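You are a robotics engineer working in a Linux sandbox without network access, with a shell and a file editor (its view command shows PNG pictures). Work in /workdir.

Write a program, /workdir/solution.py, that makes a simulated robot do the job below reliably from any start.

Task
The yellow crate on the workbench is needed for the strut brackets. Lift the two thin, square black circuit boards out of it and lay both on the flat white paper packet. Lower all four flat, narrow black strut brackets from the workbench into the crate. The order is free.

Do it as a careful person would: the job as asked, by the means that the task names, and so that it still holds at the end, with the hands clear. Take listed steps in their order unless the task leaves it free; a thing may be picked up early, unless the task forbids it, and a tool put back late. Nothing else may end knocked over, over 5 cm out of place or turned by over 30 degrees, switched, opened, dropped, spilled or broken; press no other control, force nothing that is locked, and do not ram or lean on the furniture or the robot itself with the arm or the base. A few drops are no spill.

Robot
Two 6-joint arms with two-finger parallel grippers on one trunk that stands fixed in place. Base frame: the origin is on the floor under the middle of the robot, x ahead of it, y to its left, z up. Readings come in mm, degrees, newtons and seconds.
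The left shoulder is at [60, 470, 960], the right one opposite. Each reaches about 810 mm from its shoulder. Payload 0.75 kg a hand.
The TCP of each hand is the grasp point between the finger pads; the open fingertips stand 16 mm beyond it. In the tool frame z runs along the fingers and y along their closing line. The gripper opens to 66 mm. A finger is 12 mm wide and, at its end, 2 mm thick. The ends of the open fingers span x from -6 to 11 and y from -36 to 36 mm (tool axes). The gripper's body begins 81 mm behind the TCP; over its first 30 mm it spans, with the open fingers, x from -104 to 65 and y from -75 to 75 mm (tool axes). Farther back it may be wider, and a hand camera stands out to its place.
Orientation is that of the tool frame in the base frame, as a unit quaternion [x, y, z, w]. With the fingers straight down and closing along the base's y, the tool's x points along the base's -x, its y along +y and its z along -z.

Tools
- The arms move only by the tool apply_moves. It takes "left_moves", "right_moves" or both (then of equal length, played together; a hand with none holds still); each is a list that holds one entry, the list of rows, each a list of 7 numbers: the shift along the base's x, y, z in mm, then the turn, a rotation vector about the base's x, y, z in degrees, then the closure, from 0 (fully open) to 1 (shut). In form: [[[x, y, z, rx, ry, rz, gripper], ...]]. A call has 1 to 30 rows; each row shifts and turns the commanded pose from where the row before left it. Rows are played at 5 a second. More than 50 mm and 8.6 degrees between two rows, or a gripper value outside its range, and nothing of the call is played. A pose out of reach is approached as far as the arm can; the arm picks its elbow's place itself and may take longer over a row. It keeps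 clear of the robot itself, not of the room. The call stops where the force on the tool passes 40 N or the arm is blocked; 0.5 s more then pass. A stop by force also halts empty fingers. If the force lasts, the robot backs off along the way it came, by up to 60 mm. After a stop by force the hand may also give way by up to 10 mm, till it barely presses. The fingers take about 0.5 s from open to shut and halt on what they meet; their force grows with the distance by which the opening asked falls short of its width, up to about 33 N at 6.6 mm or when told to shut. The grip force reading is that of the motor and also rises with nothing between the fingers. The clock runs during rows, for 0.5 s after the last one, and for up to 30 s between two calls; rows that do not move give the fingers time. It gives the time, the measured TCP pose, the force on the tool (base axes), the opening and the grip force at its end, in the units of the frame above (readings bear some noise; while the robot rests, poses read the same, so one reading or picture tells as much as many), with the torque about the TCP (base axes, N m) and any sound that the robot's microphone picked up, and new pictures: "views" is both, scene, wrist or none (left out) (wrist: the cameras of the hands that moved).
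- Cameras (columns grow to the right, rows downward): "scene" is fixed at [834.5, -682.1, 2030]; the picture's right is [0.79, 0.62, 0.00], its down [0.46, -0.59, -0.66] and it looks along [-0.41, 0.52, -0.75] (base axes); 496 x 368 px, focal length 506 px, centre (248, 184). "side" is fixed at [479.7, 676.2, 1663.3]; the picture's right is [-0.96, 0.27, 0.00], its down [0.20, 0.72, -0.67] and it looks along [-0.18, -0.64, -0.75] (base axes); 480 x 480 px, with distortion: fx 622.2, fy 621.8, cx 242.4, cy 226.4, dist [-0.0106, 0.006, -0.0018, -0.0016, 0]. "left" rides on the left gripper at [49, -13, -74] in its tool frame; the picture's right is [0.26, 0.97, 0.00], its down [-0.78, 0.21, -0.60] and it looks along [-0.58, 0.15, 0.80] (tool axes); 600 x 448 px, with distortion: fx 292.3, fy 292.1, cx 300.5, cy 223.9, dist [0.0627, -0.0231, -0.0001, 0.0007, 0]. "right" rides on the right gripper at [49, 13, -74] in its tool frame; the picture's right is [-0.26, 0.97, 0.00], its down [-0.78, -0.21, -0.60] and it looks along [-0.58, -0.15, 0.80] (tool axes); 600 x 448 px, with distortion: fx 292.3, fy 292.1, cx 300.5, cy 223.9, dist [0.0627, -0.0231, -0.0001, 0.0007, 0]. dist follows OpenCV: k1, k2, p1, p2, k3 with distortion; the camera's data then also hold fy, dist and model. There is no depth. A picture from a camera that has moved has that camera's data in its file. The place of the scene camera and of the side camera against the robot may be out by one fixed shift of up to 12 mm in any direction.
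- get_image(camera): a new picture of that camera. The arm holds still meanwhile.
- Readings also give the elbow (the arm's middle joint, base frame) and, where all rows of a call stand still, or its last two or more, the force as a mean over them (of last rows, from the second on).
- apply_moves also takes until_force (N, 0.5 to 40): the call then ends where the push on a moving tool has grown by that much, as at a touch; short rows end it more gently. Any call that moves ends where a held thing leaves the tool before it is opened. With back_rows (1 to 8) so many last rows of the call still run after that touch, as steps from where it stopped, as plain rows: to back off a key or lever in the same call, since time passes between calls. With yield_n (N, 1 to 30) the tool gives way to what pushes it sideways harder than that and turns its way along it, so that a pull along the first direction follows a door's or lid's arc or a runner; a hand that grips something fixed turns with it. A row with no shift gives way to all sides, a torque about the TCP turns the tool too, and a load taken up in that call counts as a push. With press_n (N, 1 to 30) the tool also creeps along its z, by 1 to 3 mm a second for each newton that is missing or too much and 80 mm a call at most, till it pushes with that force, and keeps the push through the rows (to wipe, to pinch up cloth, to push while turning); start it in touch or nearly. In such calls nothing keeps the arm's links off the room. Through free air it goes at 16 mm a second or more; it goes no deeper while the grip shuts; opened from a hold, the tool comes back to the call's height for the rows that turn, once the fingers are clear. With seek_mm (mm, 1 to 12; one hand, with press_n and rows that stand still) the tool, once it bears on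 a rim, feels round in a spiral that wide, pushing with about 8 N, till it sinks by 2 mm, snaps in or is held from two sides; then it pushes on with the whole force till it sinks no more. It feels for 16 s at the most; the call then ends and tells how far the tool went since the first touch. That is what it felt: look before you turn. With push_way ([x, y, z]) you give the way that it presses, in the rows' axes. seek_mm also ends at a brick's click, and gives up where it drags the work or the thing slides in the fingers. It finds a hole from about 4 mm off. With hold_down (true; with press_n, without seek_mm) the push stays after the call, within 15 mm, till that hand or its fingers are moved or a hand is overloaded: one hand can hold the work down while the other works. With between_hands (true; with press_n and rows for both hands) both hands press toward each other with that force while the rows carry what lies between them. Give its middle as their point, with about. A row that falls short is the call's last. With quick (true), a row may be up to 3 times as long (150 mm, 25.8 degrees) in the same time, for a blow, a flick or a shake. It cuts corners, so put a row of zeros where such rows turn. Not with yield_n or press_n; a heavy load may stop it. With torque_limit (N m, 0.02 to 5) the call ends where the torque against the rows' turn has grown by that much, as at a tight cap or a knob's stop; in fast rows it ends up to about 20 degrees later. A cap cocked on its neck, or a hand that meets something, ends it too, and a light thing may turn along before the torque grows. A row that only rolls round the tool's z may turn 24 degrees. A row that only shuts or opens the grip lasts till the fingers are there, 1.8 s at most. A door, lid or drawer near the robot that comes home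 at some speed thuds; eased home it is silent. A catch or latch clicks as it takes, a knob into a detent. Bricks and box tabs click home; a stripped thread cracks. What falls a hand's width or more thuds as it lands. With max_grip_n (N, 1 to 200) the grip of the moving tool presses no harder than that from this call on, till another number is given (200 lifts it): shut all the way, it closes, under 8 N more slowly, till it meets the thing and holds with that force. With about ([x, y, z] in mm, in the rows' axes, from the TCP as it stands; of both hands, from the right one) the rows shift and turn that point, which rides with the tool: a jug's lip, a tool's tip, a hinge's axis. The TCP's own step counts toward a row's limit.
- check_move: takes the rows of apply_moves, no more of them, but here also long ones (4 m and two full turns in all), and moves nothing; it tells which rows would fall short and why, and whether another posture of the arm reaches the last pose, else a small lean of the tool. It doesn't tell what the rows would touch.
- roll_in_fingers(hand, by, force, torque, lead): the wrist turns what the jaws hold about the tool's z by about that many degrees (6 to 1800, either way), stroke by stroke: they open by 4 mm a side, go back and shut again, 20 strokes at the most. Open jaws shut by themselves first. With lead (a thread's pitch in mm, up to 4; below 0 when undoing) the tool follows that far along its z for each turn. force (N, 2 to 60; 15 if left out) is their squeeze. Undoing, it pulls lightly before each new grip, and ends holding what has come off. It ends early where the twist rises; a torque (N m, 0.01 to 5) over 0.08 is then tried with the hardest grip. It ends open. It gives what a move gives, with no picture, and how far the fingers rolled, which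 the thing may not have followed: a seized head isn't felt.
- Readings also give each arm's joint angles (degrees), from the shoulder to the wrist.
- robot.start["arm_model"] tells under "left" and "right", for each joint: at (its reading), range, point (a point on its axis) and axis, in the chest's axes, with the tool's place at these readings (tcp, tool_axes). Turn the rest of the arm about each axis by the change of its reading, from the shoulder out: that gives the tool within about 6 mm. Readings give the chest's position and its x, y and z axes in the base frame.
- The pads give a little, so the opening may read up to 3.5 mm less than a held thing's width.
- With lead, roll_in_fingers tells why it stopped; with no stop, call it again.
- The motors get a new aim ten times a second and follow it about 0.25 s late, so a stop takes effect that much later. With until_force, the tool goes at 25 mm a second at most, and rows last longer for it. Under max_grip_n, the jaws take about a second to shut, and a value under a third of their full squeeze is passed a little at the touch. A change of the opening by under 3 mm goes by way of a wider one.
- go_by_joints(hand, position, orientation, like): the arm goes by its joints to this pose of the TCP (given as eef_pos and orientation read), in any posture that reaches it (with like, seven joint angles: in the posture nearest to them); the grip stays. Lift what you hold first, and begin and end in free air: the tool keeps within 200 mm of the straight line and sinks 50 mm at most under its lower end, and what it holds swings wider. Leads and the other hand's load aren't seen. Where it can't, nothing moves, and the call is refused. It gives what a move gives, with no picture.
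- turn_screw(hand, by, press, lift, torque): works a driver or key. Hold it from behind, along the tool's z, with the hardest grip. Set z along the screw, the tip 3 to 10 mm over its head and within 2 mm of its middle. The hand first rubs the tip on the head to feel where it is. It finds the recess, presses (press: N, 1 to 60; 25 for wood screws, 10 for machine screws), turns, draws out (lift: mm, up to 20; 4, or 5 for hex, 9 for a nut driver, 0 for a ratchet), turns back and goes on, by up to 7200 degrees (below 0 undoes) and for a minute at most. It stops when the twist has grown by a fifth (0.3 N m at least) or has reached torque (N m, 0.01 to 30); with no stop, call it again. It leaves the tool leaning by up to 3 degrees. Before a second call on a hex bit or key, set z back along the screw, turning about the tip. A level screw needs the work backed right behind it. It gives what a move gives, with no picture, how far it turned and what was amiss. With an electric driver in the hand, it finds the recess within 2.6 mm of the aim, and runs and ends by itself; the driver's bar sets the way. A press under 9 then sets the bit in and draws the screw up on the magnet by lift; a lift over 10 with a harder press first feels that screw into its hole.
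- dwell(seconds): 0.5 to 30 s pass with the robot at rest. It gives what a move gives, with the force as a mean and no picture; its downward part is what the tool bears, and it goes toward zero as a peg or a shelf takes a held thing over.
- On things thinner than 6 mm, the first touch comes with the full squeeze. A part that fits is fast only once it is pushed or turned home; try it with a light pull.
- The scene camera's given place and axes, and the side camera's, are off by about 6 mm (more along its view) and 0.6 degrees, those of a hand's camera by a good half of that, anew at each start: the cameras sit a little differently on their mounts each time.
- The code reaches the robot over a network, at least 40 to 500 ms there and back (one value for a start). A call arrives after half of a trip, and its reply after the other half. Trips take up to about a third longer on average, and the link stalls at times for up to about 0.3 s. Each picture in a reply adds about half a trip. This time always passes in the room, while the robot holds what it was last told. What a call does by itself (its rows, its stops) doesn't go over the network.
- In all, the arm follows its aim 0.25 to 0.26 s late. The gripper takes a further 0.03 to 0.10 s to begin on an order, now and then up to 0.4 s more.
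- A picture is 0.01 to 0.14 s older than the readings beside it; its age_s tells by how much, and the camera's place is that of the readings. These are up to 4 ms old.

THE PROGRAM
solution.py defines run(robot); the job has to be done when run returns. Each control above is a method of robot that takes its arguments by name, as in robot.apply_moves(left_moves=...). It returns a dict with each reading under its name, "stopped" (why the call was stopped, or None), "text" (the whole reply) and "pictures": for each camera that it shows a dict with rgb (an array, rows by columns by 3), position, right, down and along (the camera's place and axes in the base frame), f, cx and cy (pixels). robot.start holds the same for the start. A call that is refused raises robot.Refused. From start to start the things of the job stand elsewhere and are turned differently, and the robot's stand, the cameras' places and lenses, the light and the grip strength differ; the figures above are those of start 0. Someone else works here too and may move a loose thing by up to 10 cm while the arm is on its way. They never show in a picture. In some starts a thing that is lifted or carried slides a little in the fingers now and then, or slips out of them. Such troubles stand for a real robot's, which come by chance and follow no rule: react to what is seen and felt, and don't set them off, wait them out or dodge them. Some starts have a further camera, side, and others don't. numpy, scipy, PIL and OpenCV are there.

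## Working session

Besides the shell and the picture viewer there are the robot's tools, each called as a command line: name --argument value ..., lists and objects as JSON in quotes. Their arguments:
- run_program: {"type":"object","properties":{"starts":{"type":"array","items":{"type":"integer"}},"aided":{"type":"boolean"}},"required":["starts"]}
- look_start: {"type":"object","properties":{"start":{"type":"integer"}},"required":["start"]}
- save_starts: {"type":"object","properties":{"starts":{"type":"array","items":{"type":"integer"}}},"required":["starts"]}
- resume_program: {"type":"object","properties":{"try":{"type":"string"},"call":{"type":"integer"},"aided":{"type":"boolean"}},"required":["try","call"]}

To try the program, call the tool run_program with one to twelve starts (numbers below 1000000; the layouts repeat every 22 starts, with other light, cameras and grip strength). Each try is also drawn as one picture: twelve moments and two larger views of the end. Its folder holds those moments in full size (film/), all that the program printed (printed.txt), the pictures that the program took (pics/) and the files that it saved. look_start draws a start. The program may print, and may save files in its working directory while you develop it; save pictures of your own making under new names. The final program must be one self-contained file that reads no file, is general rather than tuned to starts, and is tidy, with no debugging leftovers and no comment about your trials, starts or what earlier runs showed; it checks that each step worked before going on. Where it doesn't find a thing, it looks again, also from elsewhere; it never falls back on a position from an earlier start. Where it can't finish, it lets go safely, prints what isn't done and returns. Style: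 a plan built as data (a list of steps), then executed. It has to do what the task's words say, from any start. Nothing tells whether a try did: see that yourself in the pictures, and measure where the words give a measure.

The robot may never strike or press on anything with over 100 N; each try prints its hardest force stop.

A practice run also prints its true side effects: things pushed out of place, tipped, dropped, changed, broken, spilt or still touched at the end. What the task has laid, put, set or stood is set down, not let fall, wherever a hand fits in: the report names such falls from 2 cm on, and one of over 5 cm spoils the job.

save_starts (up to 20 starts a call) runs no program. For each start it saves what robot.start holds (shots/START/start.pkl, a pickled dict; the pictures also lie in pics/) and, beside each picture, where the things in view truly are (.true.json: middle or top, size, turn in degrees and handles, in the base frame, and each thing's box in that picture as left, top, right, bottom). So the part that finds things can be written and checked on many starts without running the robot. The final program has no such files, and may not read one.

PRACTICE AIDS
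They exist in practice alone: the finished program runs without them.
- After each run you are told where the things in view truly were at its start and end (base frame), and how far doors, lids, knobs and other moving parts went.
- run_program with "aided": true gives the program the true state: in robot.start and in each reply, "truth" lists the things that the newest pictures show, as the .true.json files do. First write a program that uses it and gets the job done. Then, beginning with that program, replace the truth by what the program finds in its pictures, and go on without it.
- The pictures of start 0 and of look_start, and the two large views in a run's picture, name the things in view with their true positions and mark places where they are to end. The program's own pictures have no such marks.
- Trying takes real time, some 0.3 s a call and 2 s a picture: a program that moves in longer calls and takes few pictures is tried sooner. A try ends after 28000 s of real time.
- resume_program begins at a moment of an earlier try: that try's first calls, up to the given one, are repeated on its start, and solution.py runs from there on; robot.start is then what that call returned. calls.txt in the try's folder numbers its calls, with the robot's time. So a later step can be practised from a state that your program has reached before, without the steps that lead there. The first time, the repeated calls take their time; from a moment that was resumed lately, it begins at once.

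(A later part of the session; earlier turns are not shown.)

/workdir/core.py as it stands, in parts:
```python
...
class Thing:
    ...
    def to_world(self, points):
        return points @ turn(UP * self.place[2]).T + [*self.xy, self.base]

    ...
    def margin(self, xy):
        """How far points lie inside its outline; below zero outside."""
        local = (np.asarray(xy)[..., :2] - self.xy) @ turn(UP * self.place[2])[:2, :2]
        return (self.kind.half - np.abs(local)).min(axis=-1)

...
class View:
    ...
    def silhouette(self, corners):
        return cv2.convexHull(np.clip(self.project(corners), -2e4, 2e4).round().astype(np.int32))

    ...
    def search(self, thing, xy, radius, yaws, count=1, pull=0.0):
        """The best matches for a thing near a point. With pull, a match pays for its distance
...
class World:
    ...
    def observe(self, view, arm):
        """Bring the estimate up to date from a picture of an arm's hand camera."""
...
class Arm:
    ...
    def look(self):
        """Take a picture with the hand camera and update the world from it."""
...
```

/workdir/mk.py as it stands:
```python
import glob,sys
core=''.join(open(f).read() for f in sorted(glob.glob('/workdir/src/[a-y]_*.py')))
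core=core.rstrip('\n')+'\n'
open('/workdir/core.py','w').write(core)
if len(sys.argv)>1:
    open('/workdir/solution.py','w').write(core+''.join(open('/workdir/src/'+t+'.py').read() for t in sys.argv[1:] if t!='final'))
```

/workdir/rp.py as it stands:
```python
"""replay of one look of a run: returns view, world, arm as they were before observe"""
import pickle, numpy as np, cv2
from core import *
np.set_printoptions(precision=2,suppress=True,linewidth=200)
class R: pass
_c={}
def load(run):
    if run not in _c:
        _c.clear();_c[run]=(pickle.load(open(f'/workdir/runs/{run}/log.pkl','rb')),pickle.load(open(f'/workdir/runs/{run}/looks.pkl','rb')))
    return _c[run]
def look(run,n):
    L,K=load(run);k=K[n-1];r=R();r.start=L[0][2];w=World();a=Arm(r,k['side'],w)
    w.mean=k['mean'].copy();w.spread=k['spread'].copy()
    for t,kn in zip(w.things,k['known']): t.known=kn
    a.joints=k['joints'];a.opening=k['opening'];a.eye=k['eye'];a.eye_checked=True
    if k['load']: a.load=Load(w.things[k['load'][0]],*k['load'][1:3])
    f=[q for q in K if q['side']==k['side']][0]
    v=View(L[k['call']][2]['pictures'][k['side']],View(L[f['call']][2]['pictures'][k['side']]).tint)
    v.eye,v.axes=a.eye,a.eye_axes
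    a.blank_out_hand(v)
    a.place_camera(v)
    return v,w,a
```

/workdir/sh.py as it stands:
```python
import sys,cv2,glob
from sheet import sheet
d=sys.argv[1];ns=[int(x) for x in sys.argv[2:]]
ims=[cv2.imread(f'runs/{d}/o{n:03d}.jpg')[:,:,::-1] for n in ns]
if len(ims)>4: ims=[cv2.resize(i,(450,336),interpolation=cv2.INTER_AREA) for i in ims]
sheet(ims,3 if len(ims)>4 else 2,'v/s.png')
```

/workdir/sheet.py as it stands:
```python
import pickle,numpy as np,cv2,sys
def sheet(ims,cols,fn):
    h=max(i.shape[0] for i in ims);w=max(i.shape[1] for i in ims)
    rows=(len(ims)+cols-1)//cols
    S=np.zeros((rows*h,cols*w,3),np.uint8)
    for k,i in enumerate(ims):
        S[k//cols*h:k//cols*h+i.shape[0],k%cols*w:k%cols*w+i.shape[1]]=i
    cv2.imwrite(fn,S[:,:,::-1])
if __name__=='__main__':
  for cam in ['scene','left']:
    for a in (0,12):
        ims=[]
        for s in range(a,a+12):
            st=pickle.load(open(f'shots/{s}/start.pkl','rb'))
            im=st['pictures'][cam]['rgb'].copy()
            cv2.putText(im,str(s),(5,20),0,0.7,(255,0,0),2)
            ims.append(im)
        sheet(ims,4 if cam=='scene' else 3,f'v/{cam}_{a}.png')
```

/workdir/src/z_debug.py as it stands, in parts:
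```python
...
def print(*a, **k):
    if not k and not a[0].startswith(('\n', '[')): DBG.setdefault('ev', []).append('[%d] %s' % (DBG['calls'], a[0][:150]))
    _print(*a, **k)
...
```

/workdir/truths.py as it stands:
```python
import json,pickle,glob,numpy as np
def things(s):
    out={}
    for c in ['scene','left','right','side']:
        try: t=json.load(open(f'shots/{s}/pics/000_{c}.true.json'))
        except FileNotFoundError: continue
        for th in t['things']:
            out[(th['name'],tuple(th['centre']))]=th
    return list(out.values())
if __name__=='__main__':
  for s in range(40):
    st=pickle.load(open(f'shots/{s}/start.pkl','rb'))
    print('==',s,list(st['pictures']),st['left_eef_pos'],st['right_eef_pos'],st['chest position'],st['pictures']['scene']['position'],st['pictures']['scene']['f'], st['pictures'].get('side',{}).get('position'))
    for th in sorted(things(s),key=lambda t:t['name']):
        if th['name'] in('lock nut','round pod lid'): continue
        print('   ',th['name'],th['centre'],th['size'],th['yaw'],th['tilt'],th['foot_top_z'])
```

```bash
cd /workdir && grep -v '^$' runs/022_start23/printed.txt | awk '/^\[48[0-9] /{f=1} f' | grep -v ' move \|opening\|settled' | cut -c1-170 | head -90
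```

```text
[483 1002s] look 133 [ 524 -237  914   51   10    1] kkkkskks br0.93/0.56 br0.84/0.98
[486 1007s]  aim bracket 7 [ 523.1 -237.3  901.2   50.7    9.1    1.9] cost 0.3
[488 1011s]   touch -0.6 off [-0.1 -1.6 -0.6 -0.2  0.1 -0.2] lead [ 2.9 -1.1 -0.2] F [-10.2, -4.5, 7.0]
[489 1014s]   grip 13.8 9.5 [ 527.9 -241.6  900.3   50.6    9.4    1.3]
[492 1020s] look 134 [ 412  -92 1033   46    6    0] skssssk- cr0.81/0.19 bo0.89/0.45 bo0.69/0.51 br0.85/1.00 br0.70/0.70
SHIFT crate by [45. 78. 19.] load True
[494 1024s] look 135 [455 -37 997  21  19   6] -kkkkkk- 
[496 1027s] look 136 [ 363   51 1033   48   26    0] -kkkkkk- 
[498 1030s] look 137 [ 368   51 1029   49   26    0] -kkkkkk- 
[500 1034s] look 138 [ 365   58 1029    5   41   -2] -k---kk- 
[502 1040s] look 139 [ 370  -23 1037   92   18    1] -k---kk- 
[504 1045s]   discovered crate 0 [431.5 -56.1 -10. ]
[504 1045s] look 140 [ 277   80 1103   20   41   -1] ss---kk- pa0.58/0.72
[506 1050s]   discovered bracket 4 [ 479.2 -201.2 -577.5]
[506 1050s] look 141 [ 404  -97 1041   46    6    1] sk--ssk- cr0.86/0.19 br0.60/0.64
[508 1055s] look 142 [470 -59 997   1  21   4] sk--skk- cr0.73/0.23 br0.84/0.54
[510 1059s] look 143 [471 -57 953   2  19   2] kk--kks- br0.51/0.41
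[512 1064s]  aim crate 0 [475.  -53.9 908.9   1.8  17.3   1. ] cost 4.2
[515 1069s]   touch -1.7 off [ 0.6 -1.4 -1.7 -0.2  0.1 -0. ] lead [ 3.6 -1.7  0.5] F [-7.4, -7.2, 11.8]
[519 1075s] look 144 [476 -55 990   2  21   5] sk--kkks cr0.84/0.23 br0.89/0.65
[519 1075s] PLACED 441,-68,1 672,-211,-11 631,-202,-15 652,-219,-21 481,-204,-577 414,-52,-177 477,-82,-183 476,-55,-178
[522 1080s]   discovered board 3 [ 655.1 -219.7  -25. ]
[522 1080s] look 145 [ 563 -232 1041   25   15    1] ks-skkkk pa0.79/0.80
SHIFT board by [-81. -52.  24.] load False
[525 1088s] look 146 [ 572 -274 1008    6   31    1] ks-kkkkk pa0.75/0.64
[527 1092s] look 147 [ 571 -276  951    6   30    0] ks--kkkk pa0.74/0.36
[531 1099s]   discovered board 2 [ 655.3 -220.1  -25. ]
[531 1099s] look 148 [ 563 -233 1037   24   15    0] kss-kkkk pa0.79/0.80
[533 1102s]   discovered board 3 [ 633.5 -203.7  -15. ]
[533 1102s] look 149 [ 581 -249 1037   23   18    0] kssskkkk pa0.77/0.79 bo0.51/1.00
[536 1109s] look 150 [ 624 -200  992  -14   33    7] kssskkkk pa0.72/0.64 bo0.74/0.74 bo0.79/0.35
[538 1113s] look 151 [ 624 -204  946  -13   29    3] kssskkkk pa0.74/0.58 bo0.72/0.66 bo0.83/0.72
[542 1119s] look 152 [ 626 -202  922  -15   25    1] kssskkkk pa0.65/0.54 bo0.69/0.53 bo0.84/0.72
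[545 1125s]  aim board 3 [ 624.9 -203.   906.7  -14.6   23.9    0. ] cost 2.8
[547 1129s]   touch 1.2 off [-0.   0.5  1.2 -0.2  0.5  0.2] lead [ 3.7 -2.8  1.2] F [-14.1, -8.8, 7.5]
[548 1132s]   grip 39.4 10.3 [ 625.7 -201.8  908.   -14.7   24.5    0.2]
SHIFT packet by [-61. -24.  14.] load True
[551 1142s] look 153 [ 575 -229  943   82   20   -8] k-k-skkk br0.83/0.55
[554 1148s] look 154 [ 531 -140 1050   24   21    0] k-k-kkkk 
[556 1152s] look 155 [ 353    0 1031   46   14    0] k-k-ksks br0.79/0.47 br0.88/0.90
[558 1156s] look 156 [ 381   24 1030    3   33   -2] k-k-kkkk 
[560 1161s] look 157 [ 334  -56 1035   91    4    2] k-k-ksks br0.64/0.68 br0.82/0.91
[562 1167s] look 158 [ 478  -75 1100   -5   38   -1] k-k-kkkk 
[564 1172s]   discovered packet 1 [ 662.  -206.9  -10. ]
[564 1172s] look 159 [ 463 -176 1104   53   14    1] kss-skks bo0.72/1.00 br0.89/0.40 br0.62/0.69
[566 1176s] look 160 [ 584 -233 1032   23   19    1] kkk-kkkk 
[568 1183s] look 161 [ 632 -197  932   65   17   -7] kss-kkkk pa0.86/0.33 bo0.83/0.70
[573 1192s]  aim packet 1 [ 636.2 -196.7  914.    65.8   17.8   -9. ] cost 4.7
[575 1196s]   touch -3.7 off [-1.1  2.2 -3.7 -0.  -0.7  0.3] lead [ 2.8 -1.9 -0.1] F [-28.3, -13.7, -0.8]
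[579 1201s] look 162 [ 628 -199 1003   67   25  -17] kskskkkk pa0.87/0.49 bo0.61/0.56
[579 1201s] PLACED 441,-68,1 666,-207,-11 655,-221,-22 639,-188,-21 480,-202,-577 414,-52,-177 477,-82,-183 459,-48,-178
[582 1210s] look 163 [ 483 -200 1008  -37   11    0] kkkkskkk br0.89/0.85
[584 1214s] look 164 [ 482 -206  941  -36   10   -1] kkkkskkk br0.90/0.98
[588 1220s] look 165 [ 482 -204  911  -37    8    1] kkkkskkk br0.87/0.99
[589 1223s]  aim bracket 4 [ 480.9 -203.1  900.7  -36.6    7.7   -0.1] cost 0.5
[592 1228s]   touch -0.5 off [ 0.8  1.5 -0.5 -0.4 -0.1  0.1] lead [ 2.9 -0.8 -1.1] F [-5.9, -3.1, 9.9]
[593 1233s]   grip 13.8 10.4 [ 482.8 -202.2  900.1  -36.9    7.7   -0.1]
[596 1240s] look 166 [ 415  -93 1033   46    7    2] skss-skk cr0.84/0.20 bo0.81/0.37 bo0.86/0.35 br0.69/0.68
[598 1244s] look 167 [411 -80 994   3   7  -2] skkk-skk cr0.83/0.21 br0.86/0.69
[600 1248s] look 168 [414 -86 947   2   4  -4] kkkk-skk br0.90/0.51
[604 1256s]  aim crate 0 [414.  -83.9 906.4   1.7   4.7  -4.3] cost 0.8
[607 1262s]   touch -0.6 off [ 0.9  0.5 -0.6 -0.4  0.2 -0. ] lead [ 3.3 -1.2 -0.1] F [-3.6, -3.7, 12.2]
[611 1268s] look 169 [418 -83 992   2   7  -2] skkksskk cr0.81/0.24 br0.87/0.86 br0.88/0.65
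[611 1268s] PLACED 442,-66,1 665,-207,-11 654,-220,-21 637,-188,-22 413,-83,-539 414,-52,-177 477,-82,-183 459,-48,-178
[614 1273s] look 170 [ 476 -181 1101   34   13    1] sssskkks cr0.91/0.36 pa0.81/0.50 bo0.69/0.59 bo0.76/0.81 br0.58/0.91
[616 1276s] look 171 [ 594 -234 1018   24   21    0] kssskkkk pa0.80/0.75 bo0.75/0.81 bo0.75/0.79
[618 1281s] look 172 [ 397 -103 1074   47    7    0] skskssks cr0.83/0.79 bo0.72/0.53 br0.81/0.83 br0.71/0.82 br0.71/0.91
The job is done.
[27] SHIFT packet by [-12. -52.   4.] load True
[29] lay board 1 on the packet: stopped in row 9 (right hand): the held thing left the tool; the commanded pose is now the measured one
[46] SHIFT board by [-52. -30.  16.] load False
[65] SHIFT board by [-28.  -3.  12.] load False
[68] lay board 1 on the packet: the board keeps turning up elsewhere
[98] SHIFT board by [-64. -44.  -7.] load False
[113] lay board 1 on the packet: the board keeps turning up elsewhere
[117] SHIFT board by [ 12. -89. -15.] load False
[157] lay board 1 on the packet: the board keeps turning up elsewhere
[163] SHIFT board by [-55. -32. -12.] load False
[196] SHIFT board by [ 40. -78. -17.] load False
[199] lay board 1 on the packet: the board keeps turning up elsewhere
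[251] lay board 1 on the packet: the board keeps turning up elsewhere
[268] SHIFT board by [-21. -31. -12.] load False
[287] lay board 2 on the packet: stopped in row 15 (right hand): the held thing left the tool; the commanded pose is now the measured one
[308] lay board 2 on the packet: stopped in row 13 (right hand): the held thing left the tool; the commanded pose is now the measured one
[313] SHIFT board by [ 48. -65. -24.] load False
[348] SHIFT packet by [ 14. -30. -24.] load True
[380] SHIFT packet by [-17.  20.  19.] load True
[401] SHIFT bracket by [ 37. -11.   0.] load False
[440] SHIFT bracket by [ 64. -67.  13.] load False
[492] SHIFT crate by [45. 78. 19.] load True
```

```bash
cd /workdir && cat > t13.py <<'E'
import re,glob,sys
for f in sorted(glob.glob('runs/02[12]_start*/printed.txt')):
    out=[];cur=None
    for l in open(f):
        if '  grip ' in l: cur=[]
        elif 'SHIFT' in l and cur is not None: cur.append('SH')
        elif ' look ' in l and cur is not None:
            m=re.search(r'look (\d+) \[.*?\] (\S+) (.*)',l); q=re.findall(r'(?:cr|pa)\S+',m.group(3))
            cur.append(m.group(1)+':'+m.group(2)[:2]+''.join(x[2:] for x in q))
        elif ' aim ' in l and cur is not None:
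            if 'packet' in l or 'crate' in l: out.append(l.split()[3][0]+' '+' '.join(cur[-3:]))
            cur=None
    print(f[5:16]);print('   '+'\n   '.join(out[:4]))
E
python3 t13.py | head -60
```

```text
021_start0/
   p 9:ks0.82/0.23
   p 15:ks0.66/0.31
   c 20:sk0.87/0.41 21:sk0.92/0.22 22:kk
   c 27:sk0.90/0.41 28:sk0.92/0.23 29:kk
021_start13
   p 9:ks0.83/0.35
   p 15:ks0.87/0.24
   c 20:sk0.57/0.26 21:sk0.62/0.28 22:kk
   c 27:sk0.72/0.32 28:sk0.75/0.29 29:kk
021_start14
   p 9:ks0.89/0.22
   p 15:kk
   c 20:kk 21:sk0.94/0.20 22:kk
   c 27:kk 28:sk0.92/0.23 29:kk
021_start21
   p 9:ks0.69/0.31
   p 15:ks0.86/0.20
   c 20:kk 21:sk0.93/0.21 22:kk
   c 27:kk 28:sk0.89/0.23 29:kk
021_start23
   p 9:ks0.85/0.34
021_start8/
   
022_start16
   p 9:ks0.92/0.23
   p 15:ks0.79/0.31
   c 24:sk0.96/0.28 25:sk0.91/0.25 26:kk
   c 33:sk0.90/0.36 34:sk0.91/0.26 35:kk
022_start17
   p SH 11:kk
   p 18:ks0.93/0.32
   p 34:ks0.85/0.30
   c 41:ss0.87/0.190.88/0.50 42:sk0.90/0.28 43:kk
022_start23
   p SH 102:kk
   p 109:ks 110:kk 111:ks0.75/0.20
   c 118:sk0.95/0.20 119:sk0.87/0.24 120:kk
   c 127:sk0.95/0.17 128:sk0.91/0.25 129:kk
022_start8/
   p 12:ks0.96/0.24
   p 18:ks0.70/0.22
   c 33:s- 34:s-0.89/0.23 35:k-
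```

```bash
cd /workdir && python3 sh.py 022_start8 26 27 29 30 33 34 && ls runs | tr '\n' ' ' && cat t1.py | head -40
```

```text
003_start2 004_start1 004_start15 004_start4 005_start2 006_start2 007_start2 008_start2 009_start0 009_start1 009_start11 009_start15 009_start3 009_start5 010_start10 010_start11 010_start12 010_start21 010_start6 010_start7 010_start8 010_start9 011_start21 012_start21 013_start21 014_start21 014_start23 014_start24 014_start25 014_start26 014_start27 014_start28 014_start29 015_start24 015_start25 015_start26 015_start27 015_start28 015_start29 016_start26 017_start26 018_start26 019_start24 019_start26 020_start22 020_start24 020_start25 020_start27 020_start28 020_start34 021_start0 021_start13 021_start14 021_start21 021_start23 021_start8 022_start16 022_start17 022_start23 022_start8 import pickle,time,sys
from core import *
from truths import things
np.set_printoptions(precision=2,suppress=True,linewidth=200)
NAMES={'yellow crate':CRATE,'white packet':PACKET,'square sensor board':BOARD,'strut bracket':BRACKET}
class R: pass
def errs(w,T,only=None):
    out=[]
    for t in w.things:
        if not t.known or (only and not only(t)): out.append('-');continue
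        c=[x for x in T if NAMES.get(x['name']) is t.kind]
        if not c: out.append('?');continue
        x=min(c,key=lambda x:np.linalg.norm(x['centre'][:2]-t.xy))
        e=t.xy-x['centre'][:2];a=wrap(t.place[2]-x['yaw']-(0 if t.kind is BRACKET else 90),t.kind.symmetry)
        out.append('%.0f,%.0f,%.0f'%(*e,a))
    return ' '.join(o.ljust(11) for o in out)
if __name__=='__main__':
  for s in range(40):
    st=pickle.load(open(f'shots/{s}/start.pkl','rb'));r=R();r.start=st
    for cam in('scene','side'):
        t0=time.time();w=World();arms=[Arm(r,h,w) for h in('left','right')]
        v=View(st['pictures'][cam])
        for a in arms: a.blank_out_in(v)
        w.discover(v,CRATE,np.array([450,0]),600)
        if w.crate.known:
            for k in KINDS[1:]: w.discover(v,k,w.crate.xy,400 if k is PACKET else 280)
        print(s,cam.ljust(5),errs(w,things(s)),'%.1fs'%(time.time()-t0))
```

View /workdir/v/s.png

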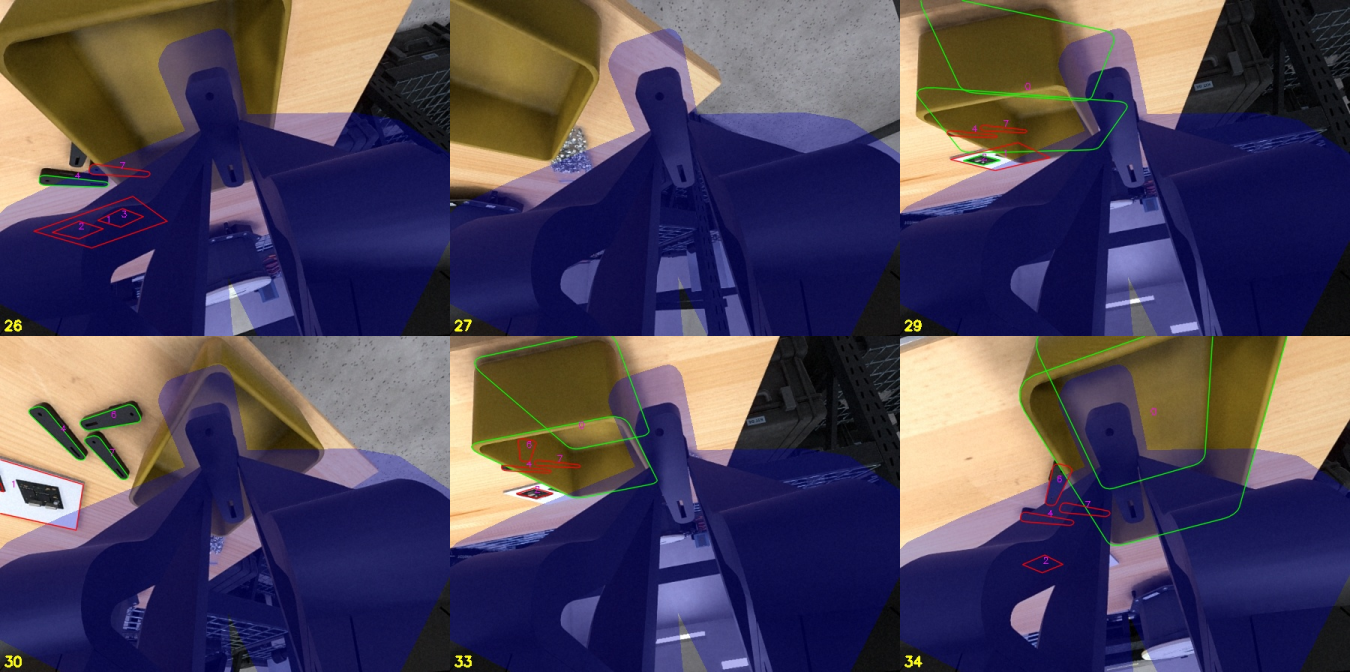

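```bash
cd /workdir && cat truths.py && cat > t14.py <<'E'
import re,glob,numpy as np
from truths import things
for f in sorted(glob.glob('runs/*/printed.txt')):
    s=int(re.search(r'start(\d+)',f).group(1))
    if s>=40: continue
    T=things(s); out=[]
    for l in open(f):
        m=re.search(r' aim (bracket|board) \d+ \[\s*([-\d.]+)\s+([-\d.]+)',l)
        if m:
            xy=np.array([float(m.group(2)),float(m.group(3))])
            c=[np.linalg.norm(x['centre'][:2]-xy) for x in T if m.group(1) in x['name']]
            out.append(m.group(1)[1]+'%d'%min(c) if c else '?')
    if out: print(f[5:16],' '.join(out[:9]))
E
python3 t14.py
```

```text
import json,pickle,glob,numpy as np
def things(s):
    out={}
    for c in ['scene','left','right','side']:
        try: t=json.load(open(f'shots/{s}/pics/000_{c}.true.json'))
        except FileNotFoundError: continue
        for th in t['things']:
            out[(th['name'],tuple(th['centre']))]=th
    return list(out.values())
if __name__=='__main__':
  for s in range(40):
    st=pickle.load(open(f'shots/{s}/start.pkl','rb'))
    print('==',s,list(st['pictures']),st['left_eef_pos'],st['right_eef_pos'],st['chest position'],st['pictures']['scene']['position'],st['pictures']['scene']['f'], st['pictures'].get('side',{}).get('position'))
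    for th in sorted(things(s),key=lambda t:t['name']):
        if th['name'] in('lock nut','round pod lid'): continue
        print('   ',th['name'],th['centre'],th['size'],th['yaw'],th['tilt'],th['foot_top_z'])
006_start2/ o7 o5 r4 r5 r5
008_start2/ o4 o4 o4 o6 o7 o3 r4 r4 r5
009_start0/ o2 o4 r2 r2 r3 r1
009_start1/ o5 o4 r4 r3 r4 r4
009_start15 o9 o11 r7 r8 r8 r8
009_start3/ o8 o8 r6 r7 r6 r6
009_start5/ o2 o2 r1 r2 r1 r1
010_start10 o4 o2 r3 r8 r3 r3
010_start11 o2 o1 r2 r5 r1 r0
010_start12 o2 o7 r4 r3 r5 r4
010_start21 o4 o3 o287 r3 r5 r4 r3
010_start6/ o18 o15 r12 r13 r14 r13
010_start7/ o3 o1 r1 r2 r1 r2
010_start8/ o41 o40 r4 r5 r9 r10
010_start9/ o2 o1 r1 r2 r1 r1
015_start24 o5 o5
015_start25 o5 o5 o3
015_start26 o1 o206 o4
015_start27 o5 o4 o249
015_start28 o17 o14
015_start29 o0 o28 o8
019_start24 o5 o3 o229 o227 o227 o227 o225 o225 o228
019_start26 o2 o3 o226 o226 o227 o226 o227 o226 o229
020_start22 o3 o8 o24 o31 o25 o21 o203
020_start24 o4 o4
020_start25 o7 o8 o109 o112
020_start27 o3 o2 o10 o24 o97
020_start28 o13 o15 o142 o192
020_start34 o3 o3 o118 o120
021_start0/ o1 o4 r1 r2 r2 r1
021_start13 o4 o0 r1 r5 r2 r2
021_start14 o0 o2 r2 r5 r2 r1
021_start21 o4 o5 r3 r5 r4 r3
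021_start23 o2 o4
021_start8/ o42
022_start16 o6 o7 r8 r10 r8 r8 o289 o344
022_start17 o4 o4 o181 r2 r5 r1 r1
022_start23 o4 o86 o7 o146 o177 o95 r9 r6 r4
022_start8/ o42 o43 r4
```

```bash
cd /workdir && grep -v '^$' runs/022_start16/printed.txt | awk '/^\[15[0-9] /{f=1} /^\[215 /{f=0} f' | grep -v ' move \|opening\|settled' | cut -c1-190 | head -50
```

```text
[151 271s]   touch -0.5 off [-0.2 -0.7 -0.5 -0.1  0.3  0.2] lead [ 1.2 -0.6  0.1] F [-15.6, -9.8, 7.9]
[152 274s]   grip 13.7 9.8 [ 467.2 -192.   900.    54.1    8.1   -0.1]
[155 279s] look 40 [ 365  -85 1035   51    1    0] skkskks- cr0.90/0.34 bo0.75/0.42 br0.87/1.00
[157 283s] look 41 [350 -83 994   3   2  -3] skkkkks- cr0.94/0.25 br0.76/0.37
[159 287s] look 42 [349 -83 949   2   3  -3] kkkkkkk- 
[164 295s]  aim crate 0 [349.5 -83.5 907.4   2.4   2.9  -3.3] cost 1.0
[166 299s]   touch -2.3 off [ 0.2 -0.5 -2.3  0.3 -0.3 -0.1] lead [ 1.3 -0.5  0.3] F [-5.6, -5.1, 10.7]
[170 305s] look 43 [352 -85 992   2   3  -3] skkkksks cr0.89/0.34 br0.71/0.53 br0.91/0.78
[170 305s] PLACED 379,-69,2 577,-275,-72 586,-305,18 567,-247,19 409,-53,-178 412,-83,-178 419,-202,141 349,-84,-177
[173 310s] look 44 [ 419 -204  993  -38    8    0] kkkkkksk br0.92/1.00
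[175 314s] look 45 [ 418 -204  942  -39    8    0] kkkkkksk br0.90/1.00
[178 318s] look 46 [ 420 -201  918  -39    8    2] kkskkksk bo0.79/0.41 br0.89/0.99
[178 318s]  aim bracket 6 [ 418.3 -202.3  900.7  -38.6    7.8    0.3] cost 0.6
[180 322s]   touch -0.7 off [ 0.5  0.2 -0.7 -0.   0.1  0.1] lead [ 1.3 -0.6 -0. ] F [-8.7, -8.8, 10.2]
[181 326s]   grip 13.7 9.8 [ 418.2 -203.8  900.1  -38.3    7.9   -0.1]
[184 333s] look 47 [ 364  -85 1031   51    1    0] skkkkk-s cr0.87/0.33 br0.86/0.47
[186 337s] look 48 [348 -53 997   2   3   6] skkkkk-s cr0.93/0.26 br0.87/0.44
[188 341s] look 49 [349 -53 947   2   3   6] kk-kkk-s br0.89/0.56
[190 345s]  aim crate 0 [348.1 -53.8 907.4   1.9   3.1   6.3] cost 1.5
[193 349s]   touch -1.9 off [-0.9 -0.2 -1.9  0.1 -0.   0. ] lead [ 1.5 -0.6  0.4] F [-8.3, -10.9, 10.8]
[197 355s] look 50 [349 -53 998   2   3   7] sk-kskss cr0.90/0.39 br0.88/0.77 br0.86/0.79 br0.85/0.80
[197 355s] PLACED 378,-70,2 577,-275,-72 586,-305,18 567,-247,19 409,-53,-178 412,-83,-178 346,-53,182 352,-87,-173
[200 360s]   discovered board 2 [ 584.4 -304.1   20. ]
[200 360s] look 51 [ 545 -312 1040   17    7    0] kssskkkk pa0.84/0.73 bo0.67/1.00
[203 366s] look 52 [ 584 -305  996   19    9    0] kssskkkk pa0.91/0.53 bo0.73/1.00 bo0.71/0.82
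[205 369s] look 53 [ 585 -309  946   19    7    0] kssskkkk pa0.79/0.45 bo0.76/0.99 bo0.75/0.76
[209 375s] look 54 [ 586 -304  920   19    9    0] kssskkkk pa0.80/0.29 bo0.84/0.98 bo0.79/0.60
[209 375s]  aim board 2 [ 585.2 -304.4  905.3   18.7    7.6    0. ] cost 0.0
[211 379s]   touch -0.3 off [-0.1 -0.1 -0.3 -0.1 -0.2  0.1] lead [ 1.4 -1.5  0.8] F [-9.5, -2.7, 9.7]
[212 382s]   grip 39.5 10.3 [ 587.4 -304.8  905.1   18.1    7.5    0.1]
SHIFT packet by [ 43. -37.   0.] load True
[214 386s] look 55 [ 629 -343  936   19    8    0] kk--kkkk 
```

```bash
cd /workdir && grep -v '^$' runs/022_start17/printed.txt | awk '/^\[1[0-9] /{f=1} /^\[110 /{f=0} f' | grep -v ' move \|opening\|settled' | cut -c1-190 | head -60
```

```text
[10 16s]   discovered crate 0 [378.5 -19.1   0. ]
[10 16s]   discovered board 2 [364.6 -18.    0. ]
[10 16s]   discovered board 3 [415.6 -18.    0. ]
[10 16s] look 4 [ 351  -42 1040   28    8    0] skssssss br0.81/0.74 br0.81/0.91 br0.81/0.95 br0.75/0.89
[12 19s] look 5 [ 350  -48 1037   55    5    0] sksssssk cr0.88/0.75 bo0.87/1.00 bo0.84/1.00 br0.81/0.95 br0.82/0.69 br0.80/0.98
SHIFT crate by [-88.  43. -16.] load False
[15 25s]   discovered crate 0 [397.9 -21.3 -85. ]
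[15 25s] look 6 [319  12 994 -16  14   7] ss-skkkk pa0.73/0.43 bo0.62/0.64
[18 32s] look 7 [ 373  -42 1034   53   10    0] ss-ssssk cr0.59/0.71 pa0.93/0.39 bo0.82/1.00 br0.86/0.74 br0.80/0.51 br0.84/0.51
[21 38s] look 8 [414 -24 994   1  16   6] kk-skskk bo0.88/1.00 br0.85/0.68
[23 41s] look 9 [412 -24 948   1  13   2] kk-skkkk bo0.84/1.00
[27 46s] look 10 [415 -21 923   0  12   1] kk-skkkk bo0.74/0.99
[28 48s]  aim board 3 [412.1 -23.8 905.6   2.3  11.2   0. ] cost 1.8
[30 51s]   touch 1.2 off [ 0.1 -1.   1.2  0.1  0.2  0.1] lead [ 1.8 -2.   1.4] F [-5.4, -3.4, 11.0]
[31 53s]   grip 39.4 9.9 [413.6 -26.7 906.7   2.8  11.5  -0.2]
SHIFT packet by [-50. -30.  -2.] load True
[34 62s] look 11 [ 500 -176  937   65   13   -1] kk--kssk br0.55/0.33 br0.90/0.79
[36 65s]  aim packet 1 [ 498.8 -176.2  907.3   65.2   12.4   -1.1] cost 0.4
[38 68s]   touch 2.5 off [-1.7  0.7  2.5 -0.1 -0.2 -0. ] lead [ 1.3 -0.6 -0.1] F [-7.3, -5.0, 9.9]
[42 73s] look 12 [ 498 -177  998   65   13   -1] ks--s-sk pa0.83/0.70 br0.80/0.96 br0.85/0.51
[42 73s] PLACED 402,-36,-89 579,-149,-12 395,5,5 540,-153,-21 469,-141,-125 513,-151,-105 424,-154,140 417,-208,-123
[45 79s]   discovered crate 0 [ 378.   -28.8 -175. ]
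[45 79s]   discovered board 2 [361.5 -25.3   0. ]
[45 79s] look 13 [ 359  -37 1041   54    9    0] sss-s-sk pa0.91/0.46 br0.83/0.98 br0.86/0.60
[47 82s] look 14 [ 353  -53 1035   54    5    0] sks-s-sk cr0.91/0.75 bo0.86/1.00 br0.83/0.98 br0.84/0.95
[50 88s] look 15 [363 -18 992   2   9   4] sks-k-ss cr0.89/0.46 bo0.76/1.00 br0.83/0.52 br0.79/0.68
[52 92s] look 16 [363 -24 951   2   6   0] kks-k-kk bo0.74/0.96
[59 100s] look 17 [364 -22 917   2   6   1] kks-k-kk bo0.81/0.57
[61 104s]  aim board 2 [363.1 -24.5 905.2   2.1   5.4   0. ] cost 3.1
[63 107s]   touch 1.0 off [-0.1  0.1  1.   0.   0.3  0.3] lead [ 1.8 -1.8  1.1] F [0.3, 2.6, 12.9]
[64 110s]   grip 39.4 9.6 [363.7 -25.8 906.1   2.    5.5   0.1]
[67 118s] look 18 [ 550 -149  935   69   11   -1] ks--s-kk pa0.93/0.32 br0.94/0.57
[73 126s]  aim packet 1 [ 548.7 -148.6  908.9   68.9   10.9   -1.7] cost 0.7
[75 129s]   touch -2.7 off [-0.3  0.6 -2.7 -0.2 -0.1  0.2] lead [ 1.1 -1.   0.3] F [-16.5, -11.8, 4.2]
[79 134s] look 19 [ 548 -148  989   69   18   -6] kss-k-kk pa0.86/0.68 bo0.76/0.87
[79 134s] PLACED 386,-22,-177 579,-148,-12 546,-149,-21 540,-153,-21 470,-140,-125 513,-151,-105 425,-154,140 417,-208,-124
[82 139s]   discovered board 3 [ 497.4 -178.1  -25. ]
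[82 139s] look 20 [ 495 -181 1050   33   11   -1] kssss-kk pa0.85/0.84 bo0.74/1.00 br0.79/0.73
[85 145s] look 21 [ 500 -176  995   65    8    0] kssks-sk pa0.86/0.57 bo0.72/1.00 br0.69/0.94 br0.91/0.66
[87 149s] look 22 [ 501 -177  942   65    8    0] kksks-sk bo0.67/0.64 br0.65/0.51 br0.90/0.97
[90 152s] look 23 [ 502 -177  911   65    9   -1] kks-s-sk bo0.68/0.59 br0.56/0.21 br0.89/0.63
[94 160s] look 24 [ 476 -190 1041   34    2    0] kss-s-ss pa0.84/0.82 bo0.75/1.00 br0.74/0.95 br0.86/0.68 br0.67/0.17
[96 163s] look 25 [ 360  -48 1031   54    6    0] sks-s-sk cr0.85/0.72 bo0.64/1.00 br0.82/0.98 br0.85/0.96
[98 167s] look 26 [ 345  -33 1030    8    9    0] ssk-k-ss cr0.85/0.73 pa0.85/0.40 br0.80/0.82 br0.74/1.00
[100 172s] look 27 [ 384  -63 1030   99    7    1] skk-k-kk cr0.86/0.74
[102 177s] look 28 [ 425 -178 1101    4    8    0] kss-s-ss pa0.85/0.81 bo0.71/1.00 br0.89/0.95 br0.90/0.79 br0.90/1.00
[104 182s] look 29 [ 463 -236 1103   63    6    0] kss-s-ss pa0.85/0.79 bo0.65/1.00 br0.87/0.96 br0.82/0.97 br0.92/0.79
[106 187s]   discovered board 3 [ 500.  -180.7  -25. ]
[106 187s]   discovered bracket 5 [ 473.  -186.7 -127.5]
[109 193s] look 30 [ 472 -192 1031   33    2    0] ksssssss pa0.83/0.82 bo0.75/1.00 bo0.69/0.82 br0.77/0.93 br0.72/0.74 br0.86/0.77 br0.80/0.27
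```

```bash
cd /workdir && rm -rf src_v2 && cp -r src src_v2 && python3 mk.py && cp core.py core_v2.py && cat ed.py && ls runs/*/looks.pkl | wc -l && du -sh runs && df -h . | tail -1 && cat > t15.py <<'E'
# pixel statistics: inside parts against the bench round them
from rp import *
import glob,sys
P=[];B=[]
for f in sorted(glob.glob('runs/*/looks.pkl')):
    run=f.split('/')[1]
    if run[:3] not in ('009','010','020','021','022'): continue
    try: L,K=load(run)
    except Exception as e: continue
    for n in range(2,len(K),5):
        v,w,a=look(run,n)
        r,g,b=cv2.split(cv2.GaussianBlur(v.rgb,(0,0),0.7)+2)
        wooden=(b/g>0.62)&(b<0.8*r)&(g>0.68*r)&(g>70)
        if wooden.mean()<0.02: continue
        r0=np.median((b/r)[wooden])
        w.observe(v,a)
        for t in w.parts:
            if t.in_sight and w.crate.known and w.crate.margin(t.xy)<0 and w.packet.margin(t.xy)<-30:
                m=np.zeros(v.free.shape,np.uint8);cv2.fillConvexPoly(m,v.silhouette(t.to_world(t.kind.corners)),1)
                ins=(cv2.erode(m,np.ones((3,3)))>0)&(v.free>0)
                o=np.zeros_like(m)
                for q in w.things:
                    cv2.fillConvexPoly(o,v.silhouette(q.to_world(q.kind.corners)),1)
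                bor=(cv2.dilate(m,np.ones((17,17)))>0)&(cv2.dilate(o,np.ones((5,5)))==0)&(v.free>0)
                for S,mask in((P,ins),(B,bor)):
                    x=np.c_[(g/v.level)[mask],(b/r/r0)[mask]]
                    if len(x): S.append(x[np.random.randint(len(x),size=200)])
np.savez('v/stats.npz',P=np.concatenate(P),B=np.concatenate(B))
for nm,S in(('part',np.concatenate(P)),('bench',np.concatenate(B))):
    H=np.histogram2d(S[:,0],S[:,1],[[0,.15,.2,.25,.3,.35,.4,.45,.5,.6,.7,2],[0,.8,.9,1,1.05,1.1,1.15,1.2,1.3,1.4,1.6,5]])[0]
    print(nm,len(S));print((H/len(S)*1000).round(1))
E
time python3 t15.py
```

```text
def sub(p,*pairs):
    p='/workdir/src/'+p
    s=open(p).read()
    for a,b in pairs:
        assert a in s,(p,a)
        s=s.replace(a,b)
    open(p,'w').write(s)
39
4.0G	runs
/dev/vda        252G  5.6G   76G   7% /Traceback (most recent call last):
  File "/workdir/t15.py", line 10, in <module>
    for n in range(2,len(K),5):
                     ~~~^^^
TypeError: object of type 'NoneType' has no len()

real	0m9.006s
user	0m8.774s
sys	0m0.316s
```

```bash
cd /workdir && sed -i 's/    for n in range(2,len(K),5):/    for n in range(2,len(K or []),5):/' t15.py && time python3 t15.py
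```

```text
part 101800
[[ 31.3  16.5  17.7   7.    5.6   4.2   3.5   5.1   4.1   5.4  20.1]
 [ 12.5   7.9   8.8   5.2   3.6   2.9   3.    6.5   7.2  12.2  30.2]
 [  4.    3.9   3.8   1.6   1.8   1.8   1.8   3.6   4.1  13.9  74.5]
 [  0.9   2.5   2.8   1.4   1.3   1.4   1.4   5.3   9.6  27.7 268.6]
 [  0.4   1.9   2.6   1.2   1.1   1.6   2.1   7.8  15.3  34.8 144.9]
 [  0.1   0.9   1.8   0.8   1.3   1.9   2.2   5.6   9.   22.7  48.7]
 [  0.1   0.3   1.    0.9   0.9   1.3   1.8   1.8   3.3   6.9   5.3]
 [  0.1   0.2   0.6   0.4   0.4   0.6   0.4   0.4   0.2   0.6   0.2]
 [  0.1   0.    0.2   0.3   0.2   0.1   0.1   0.1   0.    0.7   0.2]
 [  0.1   0.    0.    0.    0.1   0.    0.    0.    0.    0.6   0.1]
 [  0.    0.    0.2   0.6   0.2   0.    0.    0.    0.    0.9   0.2]]
bench 101800
[[  0.    0.    0.    0.    0.    0.    0.    0.    0.    0.    0. ]
 [  0.    0.    0.    0.    0.    0.    0.    0.    0.    0.    0.1]
 [  0.    0.    0.    0.    0.    0.    0.    0.    0.    0.1   0.1]
 [  0.    0.4   0.    0.    0.    0.    0.    0.    0.    0.    0.1]
 [  0.    0.2   0.1   0.    0.    0.    0.    0.    0.    0.    0. ]
 [  0.    1.7   0.5   0.1   0.    0.    0.    0.    0.    0.    0. ]
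 [  0.    2.2   1.6   0.3   0.1   0.    0.    0.    0.    0.    0. ]
 [  0.    1.8   3.5   0.7   0.1   0.    0.    0.    0.    0.    0. ]
 [  0.    4.6  17.7   6.5   1.3   0.2   0.    0.    0.    0.    0. ]
 [  0.    4.   52.8  19.1   3.1   0.3   0.    0.    0.    0.    0. ]
 [  0.7   7.3 459.5 358.2  45.7   4.5   0.1   0.    0.    0.    0. ]]
real	2m17.433s
user	2m15.099s
sys	0m2.772s
```

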